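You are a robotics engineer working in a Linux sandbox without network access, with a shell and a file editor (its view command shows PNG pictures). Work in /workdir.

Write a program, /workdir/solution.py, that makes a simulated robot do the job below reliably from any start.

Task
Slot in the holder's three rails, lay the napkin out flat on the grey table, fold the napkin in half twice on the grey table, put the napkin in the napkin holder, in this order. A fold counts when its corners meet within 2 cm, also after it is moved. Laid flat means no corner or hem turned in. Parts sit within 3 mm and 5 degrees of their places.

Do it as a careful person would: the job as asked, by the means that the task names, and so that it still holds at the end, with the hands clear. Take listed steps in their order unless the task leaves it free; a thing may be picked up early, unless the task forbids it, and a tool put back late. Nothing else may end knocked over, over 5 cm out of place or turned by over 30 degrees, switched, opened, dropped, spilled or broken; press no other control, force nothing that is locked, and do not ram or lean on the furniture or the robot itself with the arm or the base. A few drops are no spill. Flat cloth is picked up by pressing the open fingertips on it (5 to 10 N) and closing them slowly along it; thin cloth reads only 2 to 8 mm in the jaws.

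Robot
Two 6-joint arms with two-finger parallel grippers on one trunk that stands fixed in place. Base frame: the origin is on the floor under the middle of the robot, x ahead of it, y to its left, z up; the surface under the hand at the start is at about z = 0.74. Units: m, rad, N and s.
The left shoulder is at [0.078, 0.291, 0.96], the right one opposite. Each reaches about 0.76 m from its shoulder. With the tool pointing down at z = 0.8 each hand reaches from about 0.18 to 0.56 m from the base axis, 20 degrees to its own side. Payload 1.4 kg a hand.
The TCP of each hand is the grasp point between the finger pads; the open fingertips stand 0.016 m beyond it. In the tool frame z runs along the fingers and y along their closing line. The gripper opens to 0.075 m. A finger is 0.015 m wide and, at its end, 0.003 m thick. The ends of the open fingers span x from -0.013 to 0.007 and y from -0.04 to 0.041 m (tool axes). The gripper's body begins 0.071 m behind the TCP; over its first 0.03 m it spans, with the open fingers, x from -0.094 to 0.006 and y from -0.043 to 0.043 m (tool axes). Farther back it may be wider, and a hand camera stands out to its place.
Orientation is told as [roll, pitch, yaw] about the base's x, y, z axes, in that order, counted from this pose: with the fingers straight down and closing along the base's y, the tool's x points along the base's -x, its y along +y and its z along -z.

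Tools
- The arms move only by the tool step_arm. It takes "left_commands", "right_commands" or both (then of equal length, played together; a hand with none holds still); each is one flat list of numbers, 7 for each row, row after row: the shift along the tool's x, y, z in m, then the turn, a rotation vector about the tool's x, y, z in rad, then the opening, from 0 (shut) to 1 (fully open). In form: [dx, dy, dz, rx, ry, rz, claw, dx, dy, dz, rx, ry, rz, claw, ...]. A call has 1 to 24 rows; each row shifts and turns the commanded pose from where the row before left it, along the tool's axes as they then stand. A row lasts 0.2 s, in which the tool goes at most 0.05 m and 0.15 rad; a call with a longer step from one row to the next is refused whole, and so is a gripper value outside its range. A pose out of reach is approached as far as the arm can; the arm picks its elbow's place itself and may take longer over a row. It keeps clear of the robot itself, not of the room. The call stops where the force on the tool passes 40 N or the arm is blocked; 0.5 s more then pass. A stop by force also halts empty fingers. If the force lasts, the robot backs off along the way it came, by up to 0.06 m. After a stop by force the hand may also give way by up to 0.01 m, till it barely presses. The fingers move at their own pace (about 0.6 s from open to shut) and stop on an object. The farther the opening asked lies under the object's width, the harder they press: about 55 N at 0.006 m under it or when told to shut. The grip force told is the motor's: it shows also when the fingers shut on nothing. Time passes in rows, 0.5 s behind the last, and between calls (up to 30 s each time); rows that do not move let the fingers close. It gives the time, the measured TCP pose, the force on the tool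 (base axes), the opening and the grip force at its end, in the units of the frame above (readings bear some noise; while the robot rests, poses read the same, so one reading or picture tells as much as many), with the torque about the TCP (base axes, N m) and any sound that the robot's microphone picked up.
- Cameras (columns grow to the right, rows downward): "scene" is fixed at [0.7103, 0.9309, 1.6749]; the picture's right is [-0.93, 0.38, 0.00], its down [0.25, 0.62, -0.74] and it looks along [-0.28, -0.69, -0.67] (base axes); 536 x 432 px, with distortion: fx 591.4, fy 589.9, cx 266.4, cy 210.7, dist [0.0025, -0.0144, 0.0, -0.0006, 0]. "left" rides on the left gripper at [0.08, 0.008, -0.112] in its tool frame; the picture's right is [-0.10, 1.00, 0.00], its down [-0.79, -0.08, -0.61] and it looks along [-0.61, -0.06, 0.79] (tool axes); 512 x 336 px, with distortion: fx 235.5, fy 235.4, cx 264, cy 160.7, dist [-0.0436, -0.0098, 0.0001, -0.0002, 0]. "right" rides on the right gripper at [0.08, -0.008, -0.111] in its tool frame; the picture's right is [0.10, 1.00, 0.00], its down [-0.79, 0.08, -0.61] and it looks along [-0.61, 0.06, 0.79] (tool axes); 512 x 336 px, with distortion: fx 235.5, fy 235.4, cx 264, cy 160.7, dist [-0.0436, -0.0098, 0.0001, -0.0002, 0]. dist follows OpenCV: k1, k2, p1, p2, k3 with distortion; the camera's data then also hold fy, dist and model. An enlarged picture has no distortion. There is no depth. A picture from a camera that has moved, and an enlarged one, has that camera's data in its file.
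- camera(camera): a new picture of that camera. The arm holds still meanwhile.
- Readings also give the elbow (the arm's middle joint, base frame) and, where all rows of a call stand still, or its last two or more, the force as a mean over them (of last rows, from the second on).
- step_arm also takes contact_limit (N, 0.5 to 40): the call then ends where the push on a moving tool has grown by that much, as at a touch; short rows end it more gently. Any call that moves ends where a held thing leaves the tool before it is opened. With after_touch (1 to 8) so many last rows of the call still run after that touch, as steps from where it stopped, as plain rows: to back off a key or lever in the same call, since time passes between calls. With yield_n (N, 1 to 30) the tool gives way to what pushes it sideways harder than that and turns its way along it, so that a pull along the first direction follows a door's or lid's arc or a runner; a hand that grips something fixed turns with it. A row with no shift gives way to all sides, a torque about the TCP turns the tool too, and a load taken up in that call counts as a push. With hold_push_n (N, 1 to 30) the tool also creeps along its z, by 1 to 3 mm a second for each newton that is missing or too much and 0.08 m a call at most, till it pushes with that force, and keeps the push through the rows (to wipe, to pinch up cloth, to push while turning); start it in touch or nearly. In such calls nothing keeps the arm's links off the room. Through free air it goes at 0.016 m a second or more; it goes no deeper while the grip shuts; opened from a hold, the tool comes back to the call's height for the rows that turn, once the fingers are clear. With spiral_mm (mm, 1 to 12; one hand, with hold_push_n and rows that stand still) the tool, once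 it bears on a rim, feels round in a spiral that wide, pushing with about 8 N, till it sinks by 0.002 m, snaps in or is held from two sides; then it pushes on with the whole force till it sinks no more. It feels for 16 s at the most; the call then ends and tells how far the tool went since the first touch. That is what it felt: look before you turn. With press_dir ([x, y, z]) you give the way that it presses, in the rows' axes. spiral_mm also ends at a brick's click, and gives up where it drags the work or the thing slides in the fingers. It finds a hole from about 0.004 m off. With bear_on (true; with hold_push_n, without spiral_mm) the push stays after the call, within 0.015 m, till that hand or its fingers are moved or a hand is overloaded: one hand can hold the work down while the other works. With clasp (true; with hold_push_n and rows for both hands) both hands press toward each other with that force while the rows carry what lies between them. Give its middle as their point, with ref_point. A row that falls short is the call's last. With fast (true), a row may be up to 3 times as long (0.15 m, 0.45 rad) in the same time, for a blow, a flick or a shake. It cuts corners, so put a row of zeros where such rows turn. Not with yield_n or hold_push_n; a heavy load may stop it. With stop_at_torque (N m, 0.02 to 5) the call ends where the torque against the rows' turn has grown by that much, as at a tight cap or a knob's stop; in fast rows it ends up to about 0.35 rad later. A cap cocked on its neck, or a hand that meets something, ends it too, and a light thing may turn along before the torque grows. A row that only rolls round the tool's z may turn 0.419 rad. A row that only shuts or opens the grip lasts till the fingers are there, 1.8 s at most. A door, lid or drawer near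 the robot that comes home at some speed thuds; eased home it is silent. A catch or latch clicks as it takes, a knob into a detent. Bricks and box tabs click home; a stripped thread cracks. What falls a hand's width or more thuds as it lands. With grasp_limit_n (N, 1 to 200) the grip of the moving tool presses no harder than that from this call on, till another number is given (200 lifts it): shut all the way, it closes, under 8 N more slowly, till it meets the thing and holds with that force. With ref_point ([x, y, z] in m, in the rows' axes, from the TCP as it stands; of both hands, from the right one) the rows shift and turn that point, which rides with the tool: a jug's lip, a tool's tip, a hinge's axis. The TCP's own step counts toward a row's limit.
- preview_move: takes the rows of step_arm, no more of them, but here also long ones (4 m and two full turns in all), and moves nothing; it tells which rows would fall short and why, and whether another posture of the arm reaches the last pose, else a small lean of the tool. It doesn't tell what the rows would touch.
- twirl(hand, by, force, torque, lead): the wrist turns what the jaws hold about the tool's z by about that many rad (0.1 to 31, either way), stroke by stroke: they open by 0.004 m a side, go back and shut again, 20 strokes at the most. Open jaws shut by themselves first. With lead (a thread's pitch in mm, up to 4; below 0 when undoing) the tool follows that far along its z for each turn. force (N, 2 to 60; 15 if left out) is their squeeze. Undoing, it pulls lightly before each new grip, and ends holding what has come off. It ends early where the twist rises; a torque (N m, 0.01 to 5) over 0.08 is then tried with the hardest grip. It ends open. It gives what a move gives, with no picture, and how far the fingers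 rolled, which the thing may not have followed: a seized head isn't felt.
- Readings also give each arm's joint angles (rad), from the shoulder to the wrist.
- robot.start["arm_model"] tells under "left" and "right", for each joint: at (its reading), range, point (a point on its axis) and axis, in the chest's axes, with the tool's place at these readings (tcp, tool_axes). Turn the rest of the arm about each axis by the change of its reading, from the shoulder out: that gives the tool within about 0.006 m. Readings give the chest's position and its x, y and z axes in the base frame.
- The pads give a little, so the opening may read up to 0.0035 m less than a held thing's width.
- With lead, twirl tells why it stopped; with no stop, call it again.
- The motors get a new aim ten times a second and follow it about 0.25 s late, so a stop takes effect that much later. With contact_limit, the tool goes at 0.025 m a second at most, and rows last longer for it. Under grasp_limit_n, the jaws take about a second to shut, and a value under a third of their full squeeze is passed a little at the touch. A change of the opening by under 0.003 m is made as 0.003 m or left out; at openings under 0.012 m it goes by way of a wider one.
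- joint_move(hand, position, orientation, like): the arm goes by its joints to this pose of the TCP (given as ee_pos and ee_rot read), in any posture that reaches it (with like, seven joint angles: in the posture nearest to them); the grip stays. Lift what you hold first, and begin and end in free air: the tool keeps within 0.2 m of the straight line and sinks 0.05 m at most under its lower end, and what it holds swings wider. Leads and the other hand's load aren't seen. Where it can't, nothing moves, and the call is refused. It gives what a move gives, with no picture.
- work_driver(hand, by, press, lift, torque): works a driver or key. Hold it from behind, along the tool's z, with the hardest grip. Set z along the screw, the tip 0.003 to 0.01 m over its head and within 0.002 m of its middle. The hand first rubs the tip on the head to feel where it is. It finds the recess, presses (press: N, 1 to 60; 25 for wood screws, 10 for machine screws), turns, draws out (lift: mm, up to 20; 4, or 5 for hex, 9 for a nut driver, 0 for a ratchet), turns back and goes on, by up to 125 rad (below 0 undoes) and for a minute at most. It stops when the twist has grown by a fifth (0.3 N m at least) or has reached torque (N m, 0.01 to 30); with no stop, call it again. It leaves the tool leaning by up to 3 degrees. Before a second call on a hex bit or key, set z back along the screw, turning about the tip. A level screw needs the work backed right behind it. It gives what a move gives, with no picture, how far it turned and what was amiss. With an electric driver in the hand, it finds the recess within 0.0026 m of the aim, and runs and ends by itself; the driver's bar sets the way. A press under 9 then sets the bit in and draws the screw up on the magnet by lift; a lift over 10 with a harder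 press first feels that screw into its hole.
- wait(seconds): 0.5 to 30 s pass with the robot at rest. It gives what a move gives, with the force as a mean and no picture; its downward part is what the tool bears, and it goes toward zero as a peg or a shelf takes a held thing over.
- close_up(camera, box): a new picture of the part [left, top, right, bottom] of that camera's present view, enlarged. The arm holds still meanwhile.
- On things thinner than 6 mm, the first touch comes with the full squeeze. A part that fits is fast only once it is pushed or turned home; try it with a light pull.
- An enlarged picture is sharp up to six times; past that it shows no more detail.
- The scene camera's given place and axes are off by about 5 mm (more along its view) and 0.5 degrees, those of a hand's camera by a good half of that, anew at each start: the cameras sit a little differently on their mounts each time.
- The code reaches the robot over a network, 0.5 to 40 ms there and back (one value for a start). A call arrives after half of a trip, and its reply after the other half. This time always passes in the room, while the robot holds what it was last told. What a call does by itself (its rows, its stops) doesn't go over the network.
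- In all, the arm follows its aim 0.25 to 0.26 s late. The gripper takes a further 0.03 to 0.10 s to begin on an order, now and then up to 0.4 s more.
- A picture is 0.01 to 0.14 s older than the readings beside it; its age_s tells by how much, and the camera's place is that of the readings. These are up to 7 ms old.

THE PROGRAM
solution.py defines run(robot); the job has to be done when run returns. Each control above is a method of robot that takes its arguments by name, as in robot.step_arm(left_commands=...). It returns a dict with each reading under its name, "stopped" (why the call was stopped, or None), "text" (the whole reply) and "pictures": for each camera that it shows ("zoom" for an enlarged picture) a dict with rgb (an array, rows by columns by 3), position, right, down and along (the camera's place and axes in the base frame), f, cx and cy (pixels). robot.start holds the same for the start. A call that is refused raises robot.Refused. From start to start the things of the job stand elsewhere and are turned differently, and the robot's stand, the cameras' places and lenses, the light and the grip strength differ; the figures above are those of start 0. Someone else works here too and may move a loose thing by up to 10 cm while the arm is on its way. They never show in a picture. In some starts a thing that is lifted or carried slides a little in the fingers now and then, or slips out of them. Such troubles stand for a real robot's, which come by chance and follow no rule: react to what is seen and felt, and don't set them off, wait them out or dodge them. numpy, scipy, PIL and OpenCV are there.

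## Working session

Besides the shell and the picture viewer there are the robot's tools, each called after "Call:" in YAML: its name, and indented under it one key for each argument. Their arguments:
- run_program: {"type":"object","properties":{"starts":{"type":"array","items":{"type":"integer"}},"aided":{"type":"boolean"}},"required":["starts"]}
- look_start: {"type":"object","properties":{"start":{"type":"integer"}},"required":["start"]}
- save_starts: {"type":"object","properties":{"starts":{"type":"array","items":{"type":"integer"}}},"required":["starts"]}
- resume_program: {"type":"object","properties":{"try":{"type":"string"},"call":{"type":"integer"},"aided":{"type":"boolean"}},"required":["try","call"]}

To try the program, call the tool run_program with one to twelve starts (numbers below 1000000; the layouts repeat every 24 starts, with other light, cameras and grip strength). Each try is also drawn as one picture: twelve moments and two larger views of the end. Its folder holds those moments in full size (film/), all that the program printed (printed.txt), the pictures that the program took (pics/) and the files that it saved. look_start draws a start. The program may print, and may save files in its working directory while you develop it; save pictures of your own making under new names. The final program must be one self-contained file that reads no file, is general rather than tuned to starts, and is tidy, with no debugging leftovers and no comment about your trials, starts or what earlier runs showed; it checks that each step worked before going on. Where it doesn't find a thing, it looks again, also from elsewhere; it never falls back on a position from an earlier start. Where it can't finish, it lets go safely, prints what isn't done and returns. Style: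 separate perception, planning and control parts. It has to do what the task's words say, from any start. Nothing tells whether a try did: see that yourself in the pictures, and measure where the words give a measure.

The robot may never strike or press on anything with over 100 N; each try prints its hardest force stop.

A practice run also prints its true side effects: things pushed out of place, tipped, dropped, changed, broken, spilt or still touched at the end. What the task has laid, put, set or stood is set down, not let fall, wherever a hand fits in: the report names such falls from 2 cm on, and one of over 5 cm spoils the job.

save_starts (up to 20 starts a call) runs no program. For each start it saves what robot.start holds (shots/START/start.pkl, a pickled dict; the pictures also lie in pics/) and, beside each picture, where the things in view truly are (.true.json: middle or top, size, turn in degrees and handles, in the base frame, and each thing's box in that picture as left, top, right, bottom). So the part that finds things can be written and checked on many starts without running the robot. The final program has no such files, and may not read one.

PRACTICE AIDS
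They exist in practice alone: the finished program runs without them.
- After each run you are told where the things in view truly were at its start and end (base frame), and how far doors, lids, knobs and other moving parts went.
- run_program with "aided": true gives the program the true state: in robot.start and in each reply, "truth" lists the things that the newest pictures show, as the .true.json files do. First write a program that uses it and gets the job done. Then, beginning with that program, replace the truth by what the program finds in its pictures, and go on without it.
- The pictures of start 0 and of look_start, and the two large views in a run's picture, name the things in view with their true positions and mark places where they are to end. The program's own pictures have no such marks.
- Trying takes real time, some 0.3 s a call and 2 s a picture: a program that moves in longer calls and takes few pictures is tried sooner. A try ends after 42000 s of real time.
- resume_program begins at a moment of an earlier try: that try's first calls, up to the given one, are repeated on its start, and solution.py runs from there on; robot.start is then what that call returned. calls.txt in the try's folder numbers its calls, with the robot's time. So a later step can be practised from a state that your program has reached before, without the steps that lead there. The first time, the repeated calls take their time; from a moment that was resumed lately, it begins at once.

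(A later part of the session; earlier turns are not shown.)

```bash
cd /workdir && cat parts/p78*.py parts/p90*.py
```

```text
class Folder:
    """Folds the napkin in half twice, and puts it in the holder. Each step gives the sheet that it leaves, or None."""

    TILT = 0.5
    RIDGE_OPENING = 0.045

    def __init__(self, bench):
        self.bench, self.rig, self.hands = bench, bench.rig, ClothHands(bench)

    def look_over(self, arm, sheet, yaw, z):
        """The sheet, which stands so high, as this arm's camera sees it from above. None if it is not there."""
        pose = view_pose(arm, sheet.frame.p - (sheet.half[1] - 0.08) * direction(yaw), yaw, 0.3, 0.25)
        if pose is None:
            return sheet
        self.bench.travel({arm: pose}, JAW_TRAVEL)
        DEV['tag'] = 'over'  #DEV
        points = sheet.outline_in(Sight(self.rig.look(arm.name), z))
        seen = sheet.fitted(points) if len(points) > 150 else None
        if seen: log('  over', arm.name, len(points), ((sheet.frame.inverse() @ seen.frame).p * 1000).round(1), round(seen.frame.yaw - sheet.frame.yaw, 3), (seen.half * 2000).round())  #DEV
        return seen if seen is not None and norm(seen.frame.p - sheet.frame.p) < 0.04 else None

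    def find_corner(self, arm, sheet, corner, hover, z=TABLE_Z + 0.001):
        """The frame of one of the sheet's corners, as the camera sees it from close by. None if it is not there."""
        self.bench.travel({arm: hover}, JAW_TRAVEL)
        DEV['tag'] = 'corner'  #DEV
        points = sheet.outline_in(Sight(self.rig.look(arm.name), z))
        points = points[np.linalg.norm(points - sheet.at(*corner), axis=1) < 0.1]
        seen = sheet.fitted(points, 1e-4) if len(points) > 70 else None
        if seen: log('  corner', arm.name, corner, len(points), ((seen.at(*corner) - sheet.at(*corner)) @ sheet.frame.R * 1000).round(1), round(seen.frame.yaw - sheet.frame.yaw, 3))  #DEV
        if seen is None or np.linalg.norm((points - seen.at(*corner))[:, :2], axis=1).min() > 0.015:
            return None
        return Pose(seen.at(*corner), seen.frame.R)

    def bring_to(self, sheet, place, slack, turn):
        """Slides the sheet to a place, if it lies farther from it than slack or is turned by more than turn."""
        for _ in range(4):
            if sheet is None or norm(sheet.frame.p - place.p) < slack and abs(wrap(sheet.frame.yaw - place.yaw)) < turn:
                return sheet
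            step = flat_pose(place.p, sheet.frame.yaw + np.clip(wrap(place.yaw - sheet.frame.yaw), -1.2, 1.2))
            spots = [sheet.frame.p] + sorted((sheet.at(u, v) for u in (-0.4, 0.4) for v in (-0.4, 0.4)), key=lambda spot: norm(spot - place.p))
            if not self.hands.slide(spots, step @ sheet.frame.inverse()):
                return None
            sheet = self.bench.check_sheet(step, sheet.half)
        return None

    def find_middle(self, arm, sheet, pose):
        """Where the middle line ends on this arm's side: it looks at both corners, with the hand standing as in pose.

        The sheet's x runs across the middle line. Gives None if it sees neither corner."""
        side = np.sign((sheet.frame.inverse() @ pose.p)[1])
        seen = self.look_over(arm, sheet, tool_yaw(pose), TABLE_Z + 0.002)
        if seen is None:
            return None
        for run in (0.13, 0.1, 0.07, 0.04, 0.0):
            raised = carry_pose(pose @ FINGERTIP + (0.1 - 0.3 * run) * UP, tool_yaw(pose), np.clip(pose.R[:, 2] @ direction(tool_yaw(pose)), -0.3, 0.3))
            hovers = {end: arm.chain.solve(raised.shifted(end * run * sheet.frame.R[:, 0]))[0] for end in (-1, 1)}
            if all(arm.chain.off_stand(q) > 0.035 for q in hovers.values()):
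                break
        corners = {end: self.find_corner(arm, seen, (end, side), arm.chain.forward(q)) for end, q in hovers.items()}
        found = [corner.p - end * HALF_SIDE * seen.frame.R[:, 0] for end, corner in corners.items() if corner is not None]
        return np.mean(found, axis=0) if found else None

    def lay(self, arms, crease, bite, approach):
        """Lifts the pinched line and draws it down to the pose crease, whose x points at the hems.

        bite is how far the cloth reaches up between the fingers. approach lists distances from the end, each with a height."""
        rig = self.rig
        across = heading(arms[0].tip - arms[1].tip) + np.pi / 2 if len(arms) == 2 else heading(arms[0].pose.R[:, 1])
        line = flat_pose(at_height(np.mean([arm.tip for arm in arms], axis=0), TABLE_Z + 0.012), crease.yaw + wrap(across - crease.yaw, np.pi))
        holds = {arm: line.inverse() @ tip_pose(at_height(arm.tip, (arm.goal @ FINGERTIP)[2]), arm.pose.R) for arm in arms}

        def station(back, height, tilt=self.TILT):
            """Each hand tilts toward the hems as near to tilt as it can."""
            tilts = sorted(np.arange(-3, 12) * 0.1, key=lambda other: abs(other - tilt))
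            poses = {arm: [crease @ Pose([bite + back, 0.0, height], rot([0.0, -each, 0.0])) @ hold for each in tilts] for arm, hold in holds.items()}
            return {arm: Way(next((pose for pose in poses[arm] if can_hold(arm, pose)), poses[arm][0])) for arm in arms}

        top = station(*approach[0])
        rig.move(*[{arm: Way(arching(line @ hold, top[arm].pose, part, up)) for arm, hold in holds.items()}
                   for part, up in ((0.0, 0.35), (0.15, 0.7), (0.4, 1.0), (0.7, 1.0), (1.0, 1.0))], speed=0.02)
        zoom(rig, 'z-lifted', crease @ [0.25, 0, 0.13]); log('  widths', [a.width for a in arms])  #DEV
        rig.move(*[station(*place) for place in (*approach[1:], (0.012, 0.025), (-0.003, 0.012))], speed=0.015, settle=0.003)
        zoom(rig, 'z-laid', crease @ [0.08, 0, 0]); log('  widths', [a.width for a in arms])  #DEV
        rig.move({arm: Way(opening=0.018) for arm in arms},
                 station(-0.007, 0.012), station(-bite - 0.005, 0.02, 0.2), station(-bite, 0.08, 0.1), speed=0.012)

    def halve(self, sheet):
        """Pinches up the middle line, lifts that, and lays both halves down behind it."""
        bench, rig, opening = self.bench, self.rig, self.RIDGE_OPENING
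        place, poses = half_place(bench.holder), {}
        for arm in bench.arms:
            inset = -0.018 * arm.side * sheet.frame.R[:, 1]
            outside = pinch_pose(arm, sheet.at(0, arm.side) + inset, heading(inset), 0.0, bench.holder)[0]
            bench.rest([rig.other(arm)])
            middle = None if outside is None else self.find_middle(arm, sheet, outside)
            if middle is None:
                return None
            poses[arm] = pinch_pose(arm, middle + inset, sheet.frame.yaw - np.pi / 2, 0.0, bench.holder, 0.25 - 0.05 * arm.side)[0]
        if None in poses.values():
            return None
        log('FOLD', {a.name: (p @ FINGERTIP).round(3).tolist() + [round(tool_yaw(p), 2), round(float(np.arccos(-p.R[2, 2])), 2)] for a, p in poses.items()})  #DEV
        bench.travel({arm: hovering(pose) for arm, pose in poses.items()}, opening)
        empty = bench.arms
        for tilt in (0.0, 0.0, 0.015, -0.015):
            empty = self.hands.pinch({arm: tilted(poses[arm], tilt) for arm in empty}, opening, within=0.0025)
            if not empty:
                zoom(rig, 'z-pinched', sheet.frame.p)  #DEV
                free = HALF_SIDE - 0.028
                self.lay(bench.arms, place @ flat_pose([0.0, -HALF_SIDE / 2, 0.0], np.pi / 2), 0.02, ((free + 0.12, free + 0.042), (free - 0.03, free - 0.015)))
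                return bench.check_sheet(place, HALVED)
        self.hands.unpinch(bench.arms, opening)
        return None

    def find_hem(self, sheet):
        """The frame of the halved sheet's near open corner, as each arm sees it. None if one does not."""
        left, right = self.bench.arms
        frame, z = Pose(sheet.at(-1, 1), sheet.frame.R), TABLE_Z + 0.002
        corner = self.find_corner(left, sheet, (-1, 1), frame @ carry_pose([0.02, -0.05, 0.08], -0.9), z)
        self.bench.travel({left: frame @ carry_pose([0.0, 0.08, 0.1], -0.9, 0.3)})
        end = self.find_corner(right, sheet, (-1, -1), frame @ carry_pose([0.03, 0.02 - HALF_SIDE, 0.08], 1.3), z)
        if corner is None or end is None:
            return None
        return {left: Pose(corner.p, frame.R), right: Pose(end.p, frame.R) @ Pose(HALF_SIDE * LEFT)}

    def scoop(self, arm, crease, way, roll, depth, spot):
        """Takes a crease, whose x points into the cloth, so deep by its faces. Tells whether the hand holds it.

        One finger rests on the table like a dustpan, and the other hand, pressing on a spot, slides the napkin up it."""
        rig, other, inward, opening = self.rig, self.rig.other(arm), crease.R[:, 0], 0.04
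        stroke = (depth + 0.011) * inward

        def pan(x, z, opening=opening):
            return crease @ scoop_pose([x, 0.0, z], way, roll, opening)

        pressing = pinch_pose(other, crease @ spot - stroke, crease.yaw + np.pi, 1.1, self.bench.holder, 0.4)[0]
        if pressing is None:
            return False
        pressing = pressing.shifted(stroke)
        self.bench.travel({arm: pan(-0.025, 0.07), other: hovering(pressing)}, opening)
        rig.move({arm: Way(pan(-0.011, 0.012)), other: Way(pressing.shifted(0.015 * UP), 0.06)}, speed=0.025, settle=0.003)
        self.hands.rock(self.hands.touch_down({other: pressing}))
        rig.go(arm, pan(-0.011, -0.004), push=-4.0 * UP, speed=0.006, free=False)
        zoom(rig, 'z-pan', crease.p, .1); DEV['tag'] = 'pan'; rig.look(arm.name)  #DEV
        begin = other.goal
        rig.go(other, begin.shifted(-stroke - 0.01 * inward), push=-6.0 * UP, speed=0.008, free=False)
        zoom(rig, 'z-under', crease.p, .1); DEV['tag'] = 'under'; rig.look(arm.name)  #DEV
        rig.move({arm: Way(pan(-0.011, 0.008)), other: Way(other.pose, push=-6.0 * UP)}, {arm: Way(pan(-0.011, 0.01, 0.0), 0.0)}, {arm: Way()}, speed=0.009, free=False)
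        log('  scooped', arm.width, ((other.pose.p - begin.p) @ inward * 1000).round())  #DEV
        rig.move({arm: Way(pan(depth, 0.012, 0.0)), other: Way(begin.shifted(0.008 * inward), push=-6.0 * UP)}, speed=0.01, free=False)
        self.hands.withdraw([other] if arm in self.hands.holding() else [arm, other])
        return arm in self.hands.holding()

    def straddle(self, frame):
        """Takes the hanging hem between the left hand's open fingers, by sight. Tells whether all of it lies between them."""
        rig, left = self.rig, self.rig.left
        rig.move({left: Way(frame @ HemPoses.straddling(0.09, 0.06))}, {left: Way(frame @ HemPoses.straddling(0.085))}, speed=0.025, settle=0.004)
        DEV['tag'] = 'ready'  #DEV
        middle = frame @ HemPoses.straddling(0.04)
        cloth = cloth_across(rig.look("left"), middle @ FINGERTIP, middle.R[:, 1])
        log('  hem across', cloth)  #DEV
        if cloth is None or np.ptp(cloth) > 0.05 or not -0.03 < cloth.mean() < 0.04:
            return False
        aside = np.clip(cloth.mean(), -0.018, 0.03)
        rig.move(*[{left: Way(frame @ HemPoses.straddling(back, aside))} for back in (0.08, 0.075, 0.0)], speed=0.012, free=False)
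        DEV['tag'] = 'in'  #DEV
        cloth = cloth_across(rig.look("left"), left.tip + 0.01 * left.pose.R[:, 2], left.pose.R[:, 1])
        log('  hem across', cloth)  #DEV
        if cloth is not None and np.abs(cloth).max() < 0.042:
            return True
        rig.go(left, frame @ HemPoses.straddling(0.085, aside), speed=0.012, free=False)
        return False

    def take_hem(self, frames):
        """Takes the hem with both hands. Tells whether they hold it; if not, it lies as before."""
        rig, (left, right), hem = self.rig, self.bench.arms, HemPoses

        def tracing(tip, swerve=0.5, roll=0.0, opening=JAW_TRAVEL):
            return {left: Way(frames[left] @ scoop_pose(tip, -swerve, roll, opening), opening)}

        def lifting(*where):
            return {right: Way(frames[right] @ hem.lifting(*where))}

        if not self.scoop(right, frames[right] @ hem.CREASE, 0.15, 0.0, 0.028, [0.085, -0.035, 0.0]):
            return False
        rig.move({left: Way(frames[left] @ hem.straddling(0.09, 0.1), JAW_TRAVEL)}, lifting(0.05, 0.005, 0.5), lifting(0.09, 0.03, 1.0), speed=0.02, settle=0.004)
        hem_shot(rig, frames, 'ready')  #DEV
        if self.straddle(frames[left]):
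            rig.move(tracing(hem.ENTRY + [0.0, 0.025, -0.006], 0.25, 0.6) | lifting(0.07, 0.0, 1.0),
                     tracing(hem.GRIP) | lifting(0.04, -0.006, 0.4), speed=0.012, free=False)
            hem_shot(rig, frames, 'aside')  #DEV
            rig.move(tracing(hem.GRIP + 0.003 * UP, opening=0.0), {left: Way()}, speed=0.009, free=False)
            if len(self.hands.holding()) == 2:
                return True
            rig.move(tracing(hem.GRIP, opening=0.02), tracing(hem.GRIP + [-0.04, 0.06, 0.02], opening=0.02), speed=0.015, free=False)
        rig.move(tracing(hem.GRIP + [-0.05, 0.07, 0.1], 0.3, 0.5), lifting(0.05, -0.01, 0.5), lifting(0.01, -0.015, 0.0),
                 {right: Way(opening=0.02)}, lifting(0.025, -0.06, 0.0), lifting(0.09, -0.06, 0.0), speed=0.018, free=False)
        return False

    def turn_hem(self, frames):
        """Turns the held hem over onto the far one. On the way it measures how deep it holds the hem, and where the far corners are."""
        rig, (left, right) = self.rig, self.bench.arms
        tips = {left: np.array([0.0, -0.05, 0.135]), right: np.array([0.0, HemPoses.HOLD[1], 0.145])}

        def pose(arm, shift, least):
            """The hand tilts as little more than least as it can."""
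            poses = [frames[arm] @ HemPoses.turning(arm, tips[arm] + shift, tilt) for tilt in np.arange(least, 0.61, 0.1)]
            return next((pose for pose in poses if can_hold(arm, pose)), poses[-1])

        def leg(shift, least):
            return {arm: Way(pose(arm, shift, least)) for arm in tips}

        rig.move(leg([0.02, 0.0, -0.065], 0.6), leg(0.0, 0.3), speed=0.012, free=False)
        hem_shot(rig, frames, 'top')  #DEV
        upright = Pose(left.tip, frames[left].R @ rot((np.pi / 2 - 0.3) * LEFT))
        corner = corner_in_jaws(rig.look("left"), upright, np.array([-0.035, 0.05, 0.0]))
        depth = 0.048 if corner is None else 0.019 - corner[0]
        far = {arm: np.array([0.268 - depth, (arm.side - 1) * HALF_SIDE / 2, 0.0]) for arm in tips}
        tips = {left: far[left] - [depth + 0.008, 0.05, 0.0], right: far[right] + [-0.045, 0.028, 0.0]}
        rig.move(leg([-0.095, 0.0, 0.115], 0.15), leg([-0.025, 0.0, 0.052], 0.15), speed=0.012, free=False)
        hem_shot(rig, frames, 'mid')  #DEV
        seen = {arm: far_corner(Sight(rig.look(arm.name), TABLE_Z + 0.003), frames[arm], far[arm], arm.side, tips[arm][0]) for arm in tips}
        errors = {arm: point - far[arm] for arm, point in seen.items() if point is not None}
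        log('  depth', None if corner is None else (corner * 1000).round(), 'far errors', {a.name: (e * 1000).round() for a, e in errors.items()})  #DEV
        tips = {arm: tip + errors.get(arm, errors.get(rig.other(arm), 0.0)) for arm, tip in tips.items()}
        ends = {arm: pose(arm, JAW_TRAVEL / 2 * AHEAD, 0.15) for arm in tips}
        ahead = frames[left].R[:, 0]
        pins = {arm: end.shifted(-JAW_TRAVEL / 2 * ahead) for arm, end in ends.items()}
        rig.move({arm: Way(pin.shifted(0.026 * UP)) for arm, pin in pins.items()}, speed=0.012, free=False, settle=0.003)
        hem_shot(rig, frames, 'land'); log('  tilts', [round(float(p.R[2, 1]), 2) for p in pins.values()])  #DEV
        rig.move({left: Way(pins[left], push=-4.0 * UP), right: Way(pins[right].shifted(0.014 * UP))}, speed=0.008, free=False)
        hem_shot(rig, frames, 'pin')  #DEV
        rig.move({arm: Way(arm.goal.shifted(0.032 * np.sign(arm.goal.R[:, 1] @ ahead) * arm.goal.R[:, 1]), 0.064, arm.push) for arm in tips}, speed=0.008, free=False)
        hem_shot(rig, frames, 'open')  #DEV
        self.hands.withdraw(tips)
        hem_shot(rig, frames, 'done')  #DEV
        return frames[left] @ Pose(far[left] + errors.get(left, 0.0) - [HALF_SIDE / 2, HALF_SIDE / 2, 0.0])

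    def quarter(self, sheet):
        """Turns the near end of the halved napkin over onto the far one. The quarter's x points from its last crease to its hems."""
        bench = self.bench
        for _ in range(4):
            sheet = self.bring_to(sheet, half_place(bench.holder), 0.03, 0.17)
            if sheet is None:
                return None
            frames = self.find_hem(sheet)
            if frames is not None and self.take_hem(frames):
                return bench.check_sheet(self.turn_hem(frames), QUARTERED)
            sheet = bench.check_sheet(sheet.frame, HALVED)
        return None

    def tow_in(self, arm):
        """Draws the held crease over the right rail, and lays it down before the left one. Gives the napkin's place."""
        inside = self.bench.holder @ flat_pose([0.0, 0.0, BASE_TOP], -np.pi / 2)

        def station(x, z, lean, opening=0.0):
            return {arm: Way(inside @ scoop_pose([x, -0.005, z], 0.0, np.pi, opening, lean), opening)}

        self.rig.move(station(0.2, 0.066, 0.85), station(0.11, 0.066, 0.7), station(0.05, 0.06, 0.6), station(-0.04, 0.028, 0.6),
                      station(-0.052, 0.014, 0.55), speed=0.015, settle=0.003)
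        zoom(self.rig, 'z-laid', inside.p)  #DEV
        self.rig.move(station(-0.068, 0.014, 0.3, 0.03), station(-0.085, 0.028, 0.1, 0.04), station(-0.085, 0.08, 0.1, 0.04), speed=0.012, free=False)
        return inside

    def put_in_holder(self, sheet):
        """Turns the quarter's last crease to the holder, scoops it up and draws it in."""
        bench, arm = self.bench, self.rig.left
        for _ in range(4):
            bench.look_at_holder(arm)
            beside = flat_pose(bench.holder @ [-0.015, -0.35, 0.0], bench.holder.yaw - 1.5)
            sheet = self.bring_to(sheet, beside, 0.03, 0.15)
            if sheet is None:
                return None
            seen = self.look_over(arm, sheet, -0.7, TABLE_Z + 0.008)
            if seen is not None and self.scoop(arm, flat_pose(seen.at(-1, 0), seen.frame.yaw), 0.0, np.pi, 0.038, [0.085, 0.0, 0.0]):
                inside = self.tow_in(arm)
                sheet = bench.check_sheet(inside, QUARTERED)
                return sheet if sheet is not None and np.abs(inside.inverse() @ sheet.frame.p)[:2].max() < 0.03 else None
            sheet = bench.check_sheet(sheet.frame, QUARTERED)
        return None


# =============================================================================
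# The job: from start to end
# =============================================================================

def stow_napkin(bench):
    """Lays the napkin flat, folds it twice and puts it in the holder. Starts over where a step goes wrong."""
    folder = Folder(bench)
    for _ in range(4):
        sheet = Spreader(bench).lay_flat()
        for step in (folder.halve, folder.quarter, folder.put_in_holder):
            sheet = sheet and step(sheet)
            if sheet: checkpoint(bench, f'{step.__name__}_{DEV["calls"]}')  #DEV
        if sheet is not None:
            return
    raise Halt("the napkin does not lie folded in the holder")


def stand_clear(bench):
    """Lowers what a hand still holds to the table, lets go of it, and takes both hands out of the way."""
    hands = ClothHands(bench)
    for arm in hands.holding():
        bench.rig.go(arm, arm.goal.shifted((TABLE_Z + 0.01 - arm.tip[2]) * UP), speed=0.01, free=False)
        hands.let_go([arm])
    bench.rest(bench.arms)


def run(robot):
    robot = Counted(robot); DEV['limit'] = 9000; DEV['truth'] = robot.start.get('truth')  #DEV
    bench = Bench(robot)
    try:
        bench.find_holder()
        RailFitter(bench).fit_all()
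        stow_napkin(bench)
    except (Halt, robot.Refused) as trouble:
        print(f"Not done: {trouble}.")
    else:
        print("Done: the rails are slotted in and the folded napkin lies in the holder.")
    stand_clear(bench)
```

Call:
resume_program:
  try: "064_start114"
  call: 272
  aided: true

```text
start 114: the program ran to its end; ended at 560 s after 127 calls; force stops 0; side effects: none; picture: runs/077_start114/film.png
truly, at the start (base frame, m): rhinestone rail middle [0.264, 0.147, 0.752], turned 85.0 degrees; rhinestone rail middle [0.327, 0.24, 0.752], turned 79.0 degrees; rhinestone rail middle [0.381, 0.214, 0.752], turned -87.0 degrees; napkin middle [0.458, -0.144, 0.755], its own corners [[0.508, -0.11, 0.741], [0.546, -0.179, 0.751], [0.445, -0.303, 0.741], [0.383, -0.041, 0.741]], 37% lying open; grey table top [0.595, -0.07, 0.74], turned -90.0 degrees; napkin holder top [0.54, 0.205, 0.748], turned -90.0 degrees; napkin holder middle [0.54, 0.205, 0.766], turned -90.0 degrees; little drawer middle [0.344, 0.455, 0.755], turned -90.0 degrees; little drawer middle [0.499, 0.415, 0.755], turned -90.0 degrees; little drawer middle [0.344, 0.58, 0.755], turned -90.0 degrees; chest top middle [0.505, 0.558, 0.755], turned -90.0 degrees
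truly, at the end (base frame, m): rhinestone rail middle [0.539, 0.091, 0.76], turned -180.0 degrees; rhinestone rail middle [0.538, 0.321, 0.76], turned -180.0 degrees; rhinestone rail middle [0.654, 0.206, 0.76], turned -90.0 degrees; napkin middle [0.55, 0.212, 0.753], its own corners [[0.646, 0.158, 0.749], [0.604, 0.12, 0.75], [0.601, 0.111, 0.75], [0.633, 0.147, 0.749]], 28% lying open; grey table top [0.595, -0.07, 0.74], turned -90.0 degrees; napkin holder top [0.54, 0.206, 0.748], turned -90.0 degrees; little drawer middle [0.344, 0.455, 0.755], turned -90.0 degrees; little drawer middle [0.344, 0.58, 0.755], turned -90.0 degrees; little drawer middle [0.499, 0.415, 0.755], turned -90.0 degrees; red tape gun middle [0.449, -0.576, 0.769], turned 10.0 degrees; chest top middle [0.505, 0.558, 0.755], turned -90.0 degrees; napkin holder middle [0.54, 0.206, 0.766], turned -90.0 degrees; brown carton left bottom flap middle [0.358, -0.765, 0.748], turned to 0.0 degrees (shut 90.0, open 0.0); chest base middle [0.495, 0.73, 0.812], turned -90.0 degrees; brown carton left wall middle [0.445, -0.765, 0.748], turned to 2.0 degrees (shut 90.0, open 0.0); brown carton front bottom flap middle [0.354, -0.79, 0.742], turned to 0.0 degrees (shut 90.0, open 0.0)
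truly, parts that move: brown carton left bottom flap turns from 90 (shut) to 0 (open) degrees: 0 at the start, 0 to 0 on the way, 0 at the end; brown carton left wall turns from 90 (shut) to 0 (open) degrees: 2 at the start, 2 to 2 on the way, 2 at the end; brown carton front bottom flap turns from 90 (shut) to 0 (open) degrees: 0 at the start, 0 to 0 on the way, 0 at the end
```

```bash
cd /workdir && cat parts/p00*.py parts/p05*.py parts/p60*.py parts/p70*.py parts/p72*.py
```

```text
"""Builds the napkin holder, spreads the napkin, folds it twice and puts it in the holder."""

import copy
import itertools

import cv2
import numpy as np
from scipy import ndimage
from scipy.spatial.transform import Rotation

HANDS = ("left", "right")
TABLE_Z, TABLE_BEFORE = 0.74, 0.29
NEAREST_X = 0.21
STAND_FRONT, STAND_Z, STAND_HALF = 0.16, 0.82, 0.03

# The holder, measured from the middle of its underside.
BASE_HALF, BASE_TOP = 0.127, 0.008
MIRROR_HALF = 0.104
POST_AT, POST_HALF, POST_TOP = 0.115, 0.010, 0.038
CHEEK_TOP = 0.0275
PEARL_Z, PEARL_RADIUS = 0.0445, 0.007
PEARLS = np.array([[x, y, PEARL_Z] for x in (-POST_AT, POST_AT) for y in (-POST_AT, POST_AT)])

RAIL_LENGTH, RAIL_WIDTH, RAIL_HEIGHT = 0.208, 0.012, 0.024
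RAIL_HALF = np.array([RAIL_LENGTH, RAIL_WIDTH, RAIL_HEIGHT]) / 2
LYING_HALF = RAIL_HALF[[0, 2, 1]]
DEBUG = {}  #DEV

JAW_TRAVEL = 0.075
FINGERTIP = np.array([-0.003, 0.0, 0.016])
FINGER_SHAPE = ((0.005, 0, 0.016), (0.005, 0.003, 0.016), (-0.010, 0, 0.016), (0.015, 0.016, -0.05),
                (0.017, 0.019, -0.069), (-0.05, 0, -0.069), (0.0, 0.019, -0.075))

NAPKIN_SIDE = 0.33
SPREAD, HALVED, QUARTERED = (NAPKIN_SIDE / np.array(parts) for parts in ((2, 2), (2, 4), (4, 4)))
import sys, os, time, pickle  #DEV
np.set_printoptions(precision=4, suppress=True, linewidth=190)  #DEV
DEV = dict(pics=[], t0=time.time(), file=None, truth=None, tag='')  #DEV
def log(*a):  #DEV
    if DEV['file'] is None: DEV['file'] = open('log.txt', 'a', buffering=1) if '/runs/' in os.getcwd() else sys.stdout  #DEV
    print(*a, file=DEV['file'])  #DEV
def record(rig, camera, picture, reply, view):  #DEV
    watch()  #DEV
    DEV['truth'] = reply.get('truth', DEV['truth']); n = len(DEV['pics']); DEV['pics'].append(n)  #DEV
    os.makedirs('rec', exist_ok=True)  #DEV
    pic = dict(picture); pic['rgb'] = cv2.imencode('.png', picture['rgb'][..., ::-1])[1]  #DEV
    pickle.dump(dict(pic=pic, cam=camera, tag=DEV['tag'], grey=rig.grey[camera], truth=reply.get('truth'), fingers=np.packbits(view.fingers), cal=(view.pose.p, view.pose.R), tools={h: (a.pose.p, a.pose.R) for h, a in rig.arms.items()}, qs={h: a.q for h, a in rig.arms.items()}, lead={h: a.lead for h, a in rig.arms.items()}, lag={h: a.aim_q - a.q for h, a in rig.arms.items()}, r={k: v for k, v in rig.reply.items() if k not in ('pictures', 'text', 'truth')}), open(f'rec/{n:03d}.pkl', 'wb'))  #DEV
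    log(f'  pic {n} {camera} {DEV["tag"]}')  #DEV
def trace(rig, chunks):  #DEV
    watch()  #DEV
    for l in rig.reply['text'].splitlines():  #DEV
        if not l.startswith(('left_', 'right_', 'time_s', 'chest', 'left joints allow', 'right joints allow', 'truth', 'stops so far')): log('    TEXT', l[:300])  #DEV
    for a, c in chunks.items(): log(f"    t={rig.reply['time_s']:.1f} real={time.time()-DEV['t0']:.0f} {a.name[0]} n={len(c)} tip={(a.tip*1000).round(1)} miss={(a.miss*1000).round(1)} rot={np.degrees(rotvec(a.goal.R@a.pose.R.T)).round(1)} lag={((a.aim_q-a.q)*1000).round(0)} F={rig.reply[a.name+'_wrist_force']} w={a.width} gf={a.squeeze} {rig.reply['stopped'] or ''}")  #DEV
def truth(name): return [t for t in DEV['truth'] if t['name'] == name]  #DEV
def start_number(): return int(os.getcwd().split('start')[-1].split('_')[0])  #DEV
DEV['limit'] = 1500  #DEV
def watch():  #DEV
    if '/runs/' in os.getcwd() and time.time() - DEV['t0'] > DEV['limit']: raise KeyboardInterrupt('watchdog')  #DEV
class Counted:  #DEV
    def __init__(s, robot, n=0): s.r = robot; s.start = robot.start; s.Refused = robot.Refused; DEV['calls'] = n  #DEV
    def __getattr__(s, k):  #DEV
        def f(**kw): r = getattr(s.r, k)(**kw); DEV['calls'] += 1; return r  #DEV
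        return f  #DEV
def checkpoint(b, name, **extra):  #DEV
    c = b.calibration; d = dict(start=b.rig.robot.start, calls=DEV['calls'], state=c.state, spread=c.spread, reply={k: v for k, v in b.rig.reply.items() if k != 'pictures'}, slotted=[(p.p, p.R) for p in b.slotted], extra=extra, arms={h: {k: getattr(a, k) for k in ('aim_q', 'goal_q', 'lead', 'push', 'opening', 'motors')} for h, a in b.rig.arms.items()})  #DEV
    pickle.dump(d, open(f'ck_{name}.pkl', 'wb')); log('CHECKPOINT', name, 'call', DEV['calls'])  #DEV
def restore(cls, robot, file):  #DEV
    DEV['t0'] = time.time(); d = pickle.load(open(file, 'rb')); r = Counted(robot, d['calls']); r.start = d['start']; b = cls(r)  #DEV
    b.calibration = c = Calibration(b.arms, Pose()); c.state, c.spread = d['state'], d['spread']; b.rig.read(d['reply']); b.slotted = [Pose(*p) for p in d['slotted']]  #DEV
    for h, a in b.rig.arms.items():  #DEV
        a.__dict__.update(d['arms'][h]); a.calibrate(c.state[c.part[a]][:6], c.state[c.part[a]][6:])  #DEV
    return b, d['extra']  #DEV
def napkin_truth(tag=''):  #DEV
    for t in (truth('napkin') if DEV['truth'] else [])[:1]:  #DEV
        oc = np.array(t['own_corners']); log('NAPKIN', tag, 'open', t['lies_open'], 'top', t['top_z'], (oc * 1000).round().astype(int).tolist(), 'sides', (np.linalg.norm(oc - np.roll(oc, 1, 0), axis=1) * 1000).round())  #DEV
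def rail_truth(rail, holder):  #DEV
    if not DEV['truth']: return  #DEV
    H = [t for t in truth('napkin holder') if 'centre' in t]; R = truth('rhinestone rail')  #DEV
    if not H or not R: return log('    truth: none')  #DEV
    H = flat_pose(at_height(H[0]['centre'], TABLE_Z), np.radians(H[0]['yaw'] + 90)); mine = holder.inverse() @ rail  #DEV
    t = min(R, key=lambda t: norm(H.inverse() @ t['centre'] - mine.p))  #DEV
    log('    truth: rail', ((H.inverse() @ t['centre']) * 1000).round(), 'yaw', t['yaw'], 'tilt', t['tilt'], t['foot_top_z'], 'believed', (mine.p * 1000).round(1), round(np.degrees(mine.yaw), 1), 'holder', H.p[:2], round(np.degrees(H.yaw)))  #DEV
def rails_truth():  #DEV
    H = [t for t in truth('napkin holder') if 'centre' in t] if DEV['truth'] else []  #DEV
    if not H: return None  #DEV
    H = flat_pose(at_height(H[0]['centre'], TABLE_Z), np.radians(H[0]['yaw'] + 90))  #DEV
    return [((H.inverse() @ t['centre']) * 1000).round().astype(int).tolist() + [t['tilt']] for t in truth('rhinestone rail')]  #DEV
def zoom(rig, tag, point, reach=.2): DEV['tag'] = tag; rig.zoom(np.array(point), reach); napkin_truth(tag)  #DEV
def corners_true(): t = truth('napkin') if DEV['truth'] else []; return np.array(t[0]['own_corners']) if t else None  #DEV
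def fold_truth(tag):  #DEV
    c = corners_true()  #DEV
    if c is not None: log(tag, 'xy gaps', np.sort(np.linalg.norm(c[:, None, :2] - c[None, :, :2], axis=-1)[np.triu_indices(4, 1)] * 1000).round())  #DEV
def peep(rig, tag, arms):  #DEV
    if DEV.get('peep') or not arms: DEV['tag'] = tag; [rig.look(c) for c in [a.name for a in arms] or ['scene']]  #DEV
def corner_ids(grips):  #DEV
    c = corners_true(); d = [np.linalg.norm((c - g.corner.point)[:, :2], axis=1) for g in grips] if c is not None else []  #DEV
    return ''.join(str(e.argmin()) if e.min() < .03 else 'abcd'[e.argmin()] if e.min() < .07 else '-' for e in d)  #DEV
def hold_hem(grips): return all(grip.at_corner and abs(wrap(tool_yaw(grip.pose) - heading(grip.hem), np.pi)) < 0.4 for grip in grips)  #DEV
def hem_shot(rig, frames, tag):  #DEV
    f = frames[rig.left]; zoom(rig, 'z-' + tag, f @ [.1, -.08, .03], .16); DEV['tag'] = tag  #DEV
    if corners_true() is not None: log('HEM', tag, rig.left.width, rig.right.width, (f.inverse() @ np.array([*corners_true(), rig.left.tip, rig.right.tip]) * 1000).round().astype(int).tolist())  #DEV


# =============================================================================
# Control: the arms
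# =============================================================================

class Halt(Exception):
    """A step that cannot be finished."""


class Arm:
    """One arm's readings and commands.

    goal is where the tool is meant to be. The pose that the robot is told, aim, leads it by
    what the joints' friction takes, and by what a wanted push on the work takes."""

    BEHIND = np.array([-10, -27, -13, -16, -15, -18]) * 1e-3
    AHEAD = np.array([10, 20, 15, 13, 15, 18]) * 1e-3
    PLAY = np.array([3.2, 1.1, 0.0, 1.6, 2.5, 3.7]) * 1e-3
    STIFFNESS = np.array([80.0, 80.0, 80.0, 10.0, 10.0, 10.0])

    def __init__(self, name, start):
        self.name, self.side = name, 1 if name == "left" else -1
        chest = Pose(start["chest position"], np.array(start["chest axes"]).T)
        self.told = self.chain = Chain(start["arm_model"][name], chest)
        tool = Pose(start[name + "_ee_pos"], Rotation.from_euler("xyz", start[name + "_ee_rot"]).as_matrix() @ FINGERS_DOWN)
        self.told_mount = self.mount = tool.inverse() @ View(start["pictures"][name]).pose
        self.opening, self.lead = JAW_TRAVEL, np.zeros(6)
        self.read(start)
        self.restart()

    def read(self, reply):
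        self.motors = np.array(reply[self.name + "_joint angles"])[Chain.MOVING]
        self.width = reply[self.name + "_gripper_width"]
        self.squeeze = reply[self.name + "_gripper_force"]

    def read_camera(self, camera):
        """Takes the joint angles from the pose that is told with a picture."""
        tool, slopes = self.told.jacobian(self.motors)
        error = tool.error_to(camera @ self.told_mount.inverse())
        self.motors = self.motors + np.linalg.lstsq(slopes, error, rcond=1e-3)[0]

    def calibrate(self, offsets, mount):
        self.chain = self.told.offset_by(offsets)
        self.mount = self.told_mount.turned(mount[3:]).shifted(mount[:3])
        self.goal = self.chain.forward(self.goal_q)

    @property
    def q(self):
        return self.motors - self.PLAY * np.clip(self.lead / self.AHEAD, -1, 1)

    @property
    def pose(self):
        return self.chain.forward(self.q)

    def restart(self):
        """Takes the command to lie where the arm is."""
        self.aim_q, self.lead, self.push = self.motors, np.zeros(6), np.zeros(3)
        self.stay()

    def stay(self):
        """Makes the place that the arm has got to its goal."""
        self.goal_q, self.goal = self.q, self.pose

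    def advance(self, q, push):
        """Moves the goal on to these joint angles, and gives the aim that brings the arm there."""
        self.lead = np.clip(self.lead + 5 * (q - self.goal_q), self.BEHIND, self.AHEAD)
        (self.goal, slopes), self.goal_q, self.push = self.chain.jacobian(q), q, push
        return q + self.lead + slopes[:3].T @ push / self.STIFFNESS

    def stand_free(self):
        """Takes in that the arm stands in free air: the robot's command lies no farther off than friction allows."""
        self.aim_q = self.q + np.clip(self.aim_q - self.q, 1.6 * self.BEHIND, 1.6 * self.AHEAD)

    def trim(self):
        """The aim that takes out what is left of the error in free air."""
        error = self.goal_q - self.q
        lag = np.clip(self.aim_q - self.q, 1.6 * self.BEHIND, 1.6 * self.AHEAD)
        lead = np.where(error > 0, np.maximum(lag, 0.8 * self.AHEAD), np.minimum(lag, 0.8 * self.BEHIND))
        self.lead = np.where(np.abs(error) > 0.0015, lead, lag - error)
        return self.goal_q + self.lead

    @property
    def tip(self):
        return self.pose @ FINGERTIP

    @property
    def miss(self):
        return self.goal @ FINGERTIP - self.tip


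class Way:
    """A waypoint: the tool's pose, the jaws' opening and the force to push with. None keeps the pose or opening."""

    def __init__(self, pose=None, opening=None, push=(0.0, 0.0, 0.0), swing=False):
        self.pose, self.opening, self.push, self.swing = pose, opening, np.array(push, float), swing


class Rig:
    """The robot's arms and cameras."""

    def __init__(self, robot):
        self.robot = robot
        self.arms = {name: Arm(name, robot.start) for name in HANDS}
        self.left, self.right = self.arms["left"], self.arms["right"]
        self.grey = {name: View(picture).grey for name, picture in robot.start["pictures"].items()}
        self.scene = View(robot.start["pictures"]["scene"])
        self.reply = robot.start

    def other(self, arm):
        return self.left if arm is self.right else self.right

    def read(self, reply):
        self.reply = reply
        for arm in self.arms.values():
            arm.read(reply)

    def look(self, camera, box=None):
        if box is None:
            reply = self.robot.camera(camera=camera)
        else:
            reply = self.robot.close_up(camera=camera, box=[int(v) for v in box])
        picture = reply["pictures"][camera if box is None else "zoom"]
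        view = View(picture, self.grey[camera])
        if camera in self.arms:
            arm = self.arms[camera]
            arm.read_camera(view.pose)
            view.pose = arm.pose @ arm.mount
            view.mark_fingers(arm.pose, arm.width)
        for arm in self.arms.values():
            if arm.name != camera:
                view.mark_balls(arm.chain.body(arm.q))
        record(self, camera, picture, reply, view)  #DEV
        return view

    def zoom(self, point, reach):
        """An enlarged picture from the scene camera of the level square that reaches so far round the point."""
        pixels = self.scene.project(point + reach * np.array([[x, y, 0.0] for x in (-1, 1) for y in (-1, 1)]))
        low = np.clip(pixels.min(axis=0), 0, self.scene.size - 41)
        return self.look("scene", np.r_[low, np.clip(pixels.max(axis=0), low + 40, self.scene.size - 1)])

    def move(self, *legs, speed=0.035, settle=0.0, free=True, **options):
        """Runs legs, each a dict from arm to Way, the arms in step. speed is in metres a row.

        With settle, it corrects the end till it is that near. A move in free air that falls short
        is tried once more. Tells whether it ran to its end."""
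        tracks = {arm: [] for arm in self.arms.values() if any(arm in leg for leg in legs)}
        for number, leg in enumerate(legs):
            count = max(self.rows_for(arm, way, speed) for arm, way in leg.items())
            parts = np.arange(1, count + 1) / count
            if number == len(legs) - 1 and count > 1:
                parts = np.r_[parts[:-1], 1 - 0.3 / count, 1.0]
            for arm, track in tracks.items():
                track += self.track(arm, leg.get(arm, Way(push=arm.push)), parts)
        ends = {arm: Way(arm.goal, arm.opening) for arm in tracks}
        done = self.play(tracks, **options)
        if free and not done and not self.reply["stopped"]:
            done = self.move(ends, speed=speed, free=False)
        if done and settle:
            self.settle(list(tracks), settle)
        return done

    def go(self, arm, pose=None, opening=None, push=(0.0, 0.0, 0.0), swing=False, **options):
        return self.move({arm: Way(pose, opening, push, swing)}, **options)

    def settle(self, arms, within, tries=3):
        for _ in range(tries):
            off = [arm for arm in arms if norm(arm.miss) > within or arm.goal.gap(arm.pose)[1] > 8 * within]
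            if not off:
                return
            self.play({arm: [(arm.trim(), arm.opening)] for arm in off})

    @staticmethod
< truncated lines 275-354 >
...s.values())
        self.calibration = None
        self.slotted = []

    @property
    def holder(self):
        return self.calibration.holder

    @property
    def keep_out(self):
        """The part of the table's plan beyond the holder, where other pink things stand."""
        return TABLE_CHART.points(TABLE_Z)[..., 1] > self.holder.p[1] + BASE_HALF

    def travel(self, goals, opening=None, settle=0.0):
        """Takes the arms to these poses, rising clear of the table first. An arm that gets stuck draws off and tries again."""
        for _ in range(3):
            rise = {arm: Way(arm.goal.shifted((self.TRAVEL_Z - arm.tip[2]) * UP)) for arm in goals
                    if arm.tip[2] < self.TRAVEL_Z - 0.03}
            joints = {arm: arm.chain.solve(rise[arm].pose, arm.goal_q)[0] if arm in rise else arm.goal_q for arm in self.arms}
            idle = [arm for arm in self.arms if arm.tip[2] > self.TRAVEL_Z - 0.03 and arm.opening > 0]
            swings = [{arm: Way(pose, opening if arm in goals else None, swing=True) for arm, pose in stage.items()}
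                      for stage in plan_route(joints, goals, idle)]
            done = self.rig.move(*([rise] if rise else []), *swings, speed=0.04, free=False)
            if done or all(arm.pose.gap(pose)[0] < 0.03 and arm.pose.gap(pose)[1] < 0.2 for arm, pose in goals.items()):
                break
            log('  STUCK')  #DEV
            for arm in goals:
                room = at_height([0.36, 0.25 * arm.side], max(arm.tip[2], self.TRAVEL_Z))
                self.rig.go(arm, arm.goal.shifted(0.06 * unit(room - arm.tip)), free=False)
        for arm in goals:
            arm.stand_free()
        if settle:
            self.rig.settle(list(goals), settle)

    def rest(self, arms):
        away = {arm: rest_pose(arm) for arm in arms if norm(rest_pose(arm).p - arm.pose.p) > 0.03}
        if away:
            self.travel(away)

    def sight_holder(self, arm, view, anew=False):
        """Measures the holder in a hand's picture; anew, it may have been moved. Gives its pose in that picture, or None."""
        guess, score = spot_holder(view, self.holder)
        if score < 0.1:
            return None
        seen, agree, spread = fit_holder(view, guess, np.r_[[0.02] * 3, [0.08] * 3],
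                                         rails=[guess @ place for place in self.slotted], pearls=PEARLS if anew else ())
        log(f'  holder {arm.name} score {score:.2f} agree {agree}', len(DEBUG.get('pearls', ())))  #DEV
        if agree < (50 if anew else 90):
            return None
        if anew:
            self.calibration.forget_holder(seen)
        self.calibration.add_holder(arm, view, seen, spread)
        return seen

    def look_at_holder(self, arm, yaw=0.0):
        """Finds the holder again. Gives a picture of the whole of it, and its pose in that picture."""
        for turn in yaw + np.array([0.0, 0.0, 0.3, -0.3, 0.6]):
            pose = view_pose(arm, self.holder.p - 0.04 * direction(turn), turn, 0.36, 0.55)
            if pose is not None:
                self.travel({arm: pose}, JAW_TRAVEL)
                view, before = self.rig.look(arm.name), self.holder
                seen = self.sight_holder(arm, view, anew=True)
                if seen is not None and norm(self.holder.p - before.p) < 0.025:
                    return view, seen
        raise Halt("the holder was lost from sight")

    def find_holder(self):
        """Finds the holder, and learns from pictures of it where the hands truly are."""
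        DEV['tag'] = 'cal'  #DEV
        self.rest(self.arms)
        holder, score = max((spot_holder(self.rig.look(camera)) for camera in ("scene",) + HANDS), key=lambda s: s[1])
        if score < 0.15:
            raise Halt("the holder was not found")
        self.calibration = Calibration(self.arms, holder)
        for arm in (self.rig.right, self.rig.left):
            views = []
            for turn, height in ((0.0, 0.36), (1.3, 0.34), (0.7, 0.25), (-0.7, 0.25), (-1.4, 0.34)):
                pose = view_pose(arm, self.holder.p, heading(outward(arm, self.holder.p)) + turn * arm.side, height)
                if pose is not None:
                    self.travel({arm: pose})
                    views.append(self.rig.look(arm.name))
                    self.sight_holder(arm, views[-1])
            self.calibration.add_fingertips(arm, views)
            if arm is self.rig.right:
                self.rest([arm])
        log('CAL', (self.calibration.state * 1000).round(0))  #DEV

    def check_sheet(self, place, half):
        """The napkin as a sheet that is turned most like this place, if it lies as a rectangle of these half sizes; else None."""
        self.rest(self.arms)
        DEV['tag'] = 'z-check'  #DEV
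        layers = np.prod(SPREAD / half)
        found = measure_sheet(Sight(self.rig.zoom(place.p, half[0] + 0.085), place.p[2] + 0.002 * layers - 0.001), half, place.yaw, self.keep_out)
        napkin_truth(f'check{layers:.0f}'); fold_truth(f'GAPS{layers:.0f}')  #DEV
        if found is None:
            return None
        sheet, faults = found
        log('SHEET', (sheet.frame.p[:2] * 1000).round(), round(sheet.frame.yaw, 2), (sheet.half * 2000).round(), 'rim', np.sort(faults[np.isfinite(faults)] * 1000)[::-1][:5].round(), 'unseen', np.isnan(faults).sum(), 'place', (place.p[:2] * 1000).round(), round(place.yaw, 2))  #DEV
        if 'judge' in DEV: return Sheet(sheet.frame, half) if DEV['judge'](self, sheet, layers) else None  #DEV
        slack = 0.01 if layers == 1 else 0.02
        return Sheet(sheet.frame, half) if np.abs(sheet.half - half).max() < slack / 2 + 0.001 and not (faults > slack).any() else None

    def survey(self, near):
        """Looks at the napkin from both sides, and again where part of it was not seen."""
        rig, sights, napkin = self.rig, [], None
        goals = {arm: view_pose(arm, near + [0.0, 0.1 * arm.side, 0.0], -arm.side * np.pi / 2, 0.36, 0.5)
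                 for arm in self.arms}
        for _ in range(5):
            goals = {arm: pose for arm, pose in goals.items() if pose is not None}
            if not goals:
                break
            self.travel(goals, JAW_TRAVEL)
            sights += [Sight(rig.look(arm.name)) for arm in goals]
            napkin = Napkin(sights, self.keep_out)
            if not napkin.found or len(napkin.unseen) < 40:
                break
            gap = napkin.unseen[np.linalg.norm(napkin.unseen - napkin.unseen.mean(axis=0), axis=1).argmin()]
            arm = rig.left if gap[1] > 0.05 else rig.right
            self.rest([rig.other(arm)])
            goals = {arm: view_pose(arm, gap, heading(outward(arm, gap)), 0.35)}
        return napkin


# =============================================================================
# The job: handling cloth
# =============================================================================

def tilted(pose, angle):
    """The pose with one finger lowered and the other raised."""
    return pose.turned(angle * unit(np.cross(pose.R[:, 1], UP)), pose @ FINGERTIP)


class ClothHands:
    """Pinches, lifts and lays the napkin."""

    PRESS = 8.0
    HOLDS = 0.0006

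    def __init__(self, bench):
        self.bench, self.rig = bench, bench.rig

    def holding(self):
        return [arm for arm in self.bench.arms if arm.opening == 0 and arm.width > self.HOLDS]

    def touch_down(self, poses):
        """Lowers the fingertips from just over the table onto it. Gives the poses at the height where they stand."""
        for depth in (0.006, 0.014):
            down = {arm: Way(pose.shifted(-depth * UP)) for arm, pose in poses.items()
                    if depth < 0.01 or arm.miss[2] > -0.003}
            if down and not self.rig.move(down, speed=0.006, free=False):
                break
        for arm in poses:
            arm.stay()
        return {arm: tip_pose(arm.tip, pose.R) for arm, pose in poses.items()}

    def rock(self, standing, on_table=()):
        """Presses the standing fingertips down, and rocks them till both bear."""
        self.rig.move(*[{arm: Way(tilted(pose, 0.01 * part), push=-self.PRESS * UP) for arm, pose in standing.items()}
                        for part in (1.0, 1.1, -1.0, -1.1, 0.0, 0.1)], speed=0.05, free=False)
        for arm in standing:
            log('  pressed', arm.name, ((arm.tip - standing[arm] @ FINGERTIP) * 1000).round(1), 'tilt %.1f' % np.degrees(arm.pose.R[2, 1]))  #DEV
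            if arm in on_table:
                self.bench.calibration.add_touch(arm, TABLE_Z + 0.001)
            arm.stay()
            arm.lead[:3] = 0.0

    def pinch(self, poses, opening, on_table=(), within=np.inf, sweeps=None):
        """Presses the open fingertips on the cloth, and shuts them while the hands shift by their sweeps.

        Gives the arms that hold none."""
        rig = self.rig
        if not rig.move({arm: Way(pose.shifted(0.015 * UP), opening) for arm, pose in poses.items()}, speed=0.025, settle=0.002):
            self.withdraw(poses)
            return list(poses)
        standing = self.touch_down(poses)
        slips = {arm: at_height(standing[arm].p - pose.p, 0.0) for arm, pose in poses.items()}
        log('  slips', {a.name: (s @ poses[a].R[:, 1] * 1000).round(1) for a, s in slips.items()})  #DEV
        if any(abs(slips[arm] @ pose.R[:, 1]) > within for arm, pose in poses.items()):
            rig.move({arm: Way(arm.goal.shifted(0.012 * UP)) for arm in poses}, speed=0.012)
            rig.move({arm: Way(pose.shifted(0.015 * UP - slips[arm])) for arm, pose in poses.items()}, speed=0.025, settle=0.002)
            standing = self.touch_down({arm: pose.shifted(-slips[arm]) for arm, pose in poses.items()})
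            log('  slips', {a.name: ((standing[a].p - p.p) @ p.R[:, 1] * 1000).round(1) for a, p in poses.items()})  #DEV
        self.rock(standing, on_table)
        ends = {arm: arm.goal.shifted(sweeps[arm] if sweeps else 0.0) for arm in poses}
        for press in self.PRESS * np.array([0.9, 0.4, 0.1, -0.1]):
            done = rig.move({arm: Way(end, 0.0, -press * UP) for arm, end in ends.items()},
                            *[{arm: Way(push=-(press - less) * UP) for arm in poses} for less in (0.4, 0.8)],
                            speed=0.009, free=False)
            if done and all(arm.squeeze > 30 or arm.width < self.HOLDS for arm in poses):
                break
        rig.move({arm: Way(arm.goal.shifted(0.012 * UP)) for arm in poses}, speed=0.012)
        peep(rig, 'shut', poses)  #DEV
        log('  widths', {a.name: a.width for a in poses}, opening)  #DEV
        return [arm for arm in poses if arm not in self.holding()]

    def unpinch(self, arms, opening):
        """Undoes a pinch: the fingertips press the cloth flat again as they open."""
        self.rig.move({arm: Way(arm.goal.shifted(-0.012 * UP), push=-4.0 * UP) for arm in arms},
                      {arm: Way(opening=opening, push=-4.2 * UP) for arm in arms}, speed=0.009, free=False)
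        self.withdraw(arms)

    def withdraw(self, arms):
        for arm in arms:
            arm.stay()
        self.rig.move({arm: Way(arm.goal.shifted(0.015 * UP)) for arm in arms},
                      {arm: Way(backed_off(arm.goal.shifted(0.04 * UP), 0.04)) for arm in arms}, speed=0.025)

    def let_go(self, arms, opening=0.04):
        self.rig.move({arm: Way(arm.goal.shifted(0.001 * UP), opening) for arm in arms},
                      *[{arm: Way(arm.goal.shifted(rise * UP)) for arm in arms} for rise in (0.002, 0.004)], speed=0.025)
        self.withdraw(arms)

    def draw_out(self, poses, ahead):
        """Sets pinches down at these poses and opens them under pressure, so that the finger ahead draws the pleat flat."""
        rig = self.rig
        rig.move({arm: Way(pose.shifted(0.006 * UP)) for arm, pose in poses.items()}, speed=0.012, free=False)
        standing = self.touch_down(poses)
        peep(rig, 'stood', poses)  #DEV
        rig.move(*[{arm: Way(pose.turned(0.03 * np.cross(UP, ahead), pose @ FINGERTIP).shifted(opening / 2 * ahead), opening, pull * ahead - 5 * UP)
                    for arm, pose in standing.items()} for opening, pull in ((0.0, 1.5), (0.05, 2.0))], speed=0.009, free=False)
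        peep(rig, 'half', poses); log('  drawn', {a.name: ((a.tip - p @ FINGERTIP) @ ahead * 1000).round(1).item() for a, p in standing.items()})  #DEV
        self.rock({arm: tip_pose(arm.tip, pose.R) for arm, pose in poses.items()})
        rig.move({arm: Way(arm.goal.shifted(0.01 * ahead), JAW_TRAVEL, -0.8 * self.PRESS * UP) for arm in poses}, speed=0.009, free=False)
        peep(rig, 'drawn', poses)  #DEV
        self.withdraw(poses)

    def slide(self, spots, motion):
        """Presses the open fingertips on one of these spots, and slides the cloth by a motion. Tells whether a hand could."""
        plan = plan_slide(self.bench.arms, spots, motion, self.bench.holder)
        log('SLIDE', plan and (plan[0].name, (plan[1][0] @ FINGERTIP).round(3), (plan[1][-1] @ FINGERTIP).round(3), round(motion.yaw, 2)))  #DEV
        if plan is None:
            return False
        arm, poses = plan
        self.bench.rest([self.rig.other(arm)])
        self.bench.travel({arm: hovering(poses[0])}, 0.065)
        self.rig.go(arm, poses[0].shifted(0.015 * UP), speed=0.025, settle=0.003)
        self.rock(self.touch_down({arm: poses[0]}))
        slip = arm.tip - poses[0] @ FINGERTIP
        self.rig.move(*[{arm: Way(pose.shifted(slip), push=-6.0 * UP)} for pose in poses[1:]], speed=0.012, free=False)
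        self.withdraw([arm])
        return True

    @staticmethod
    def abreast(yaws, middle, across, span, tilt=0.0):
        """The leg that holds the hands so far apart about a middle; across points to the left hand.

        tilt leans the fingers away from the robot. They lean toward each other as the span and the arms' reach need it."""
        leg = {}
        for arm, yaw in yaws.items():
            tip = middle + arm.side * span / 2 * across
            lean = np.clip(max(4 * (0.28 - span), 9 * (norm((tip - arm.chain.base)[:2]) - 0.485)), 0.0, 0.6)
            leg[arm] = Way(tip_pose(tip, rot(-tilt * across) @ tool_axes(yaw, -arm.side * lean * across)))
        return leg

    def stretch(self, yaws, middle, across, span, most):
        """Draws the hands apart till the cloth between them is taut. Gives that span."""
        left, right = self.rig.left, self.rig.right
        reached = (left.tip - right.tip) @ across
        while span < most and len(self.holding()) == 2:
            span, before = min(span + 0.015, most), reached
            self.rig.move(self.abreast(yaws, middle, across, span), speed=0.015, free=False)
            reached = (left.tip - right.tip) @ across
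            log(f'  stretch {span:.3f} reached {reached:.3f}', left.width, right.width)  #DEV
            if reached < span - 0.014 or reached < min(span - 0.006, before + 0.008):
                return reached - 0.004
        return span
```

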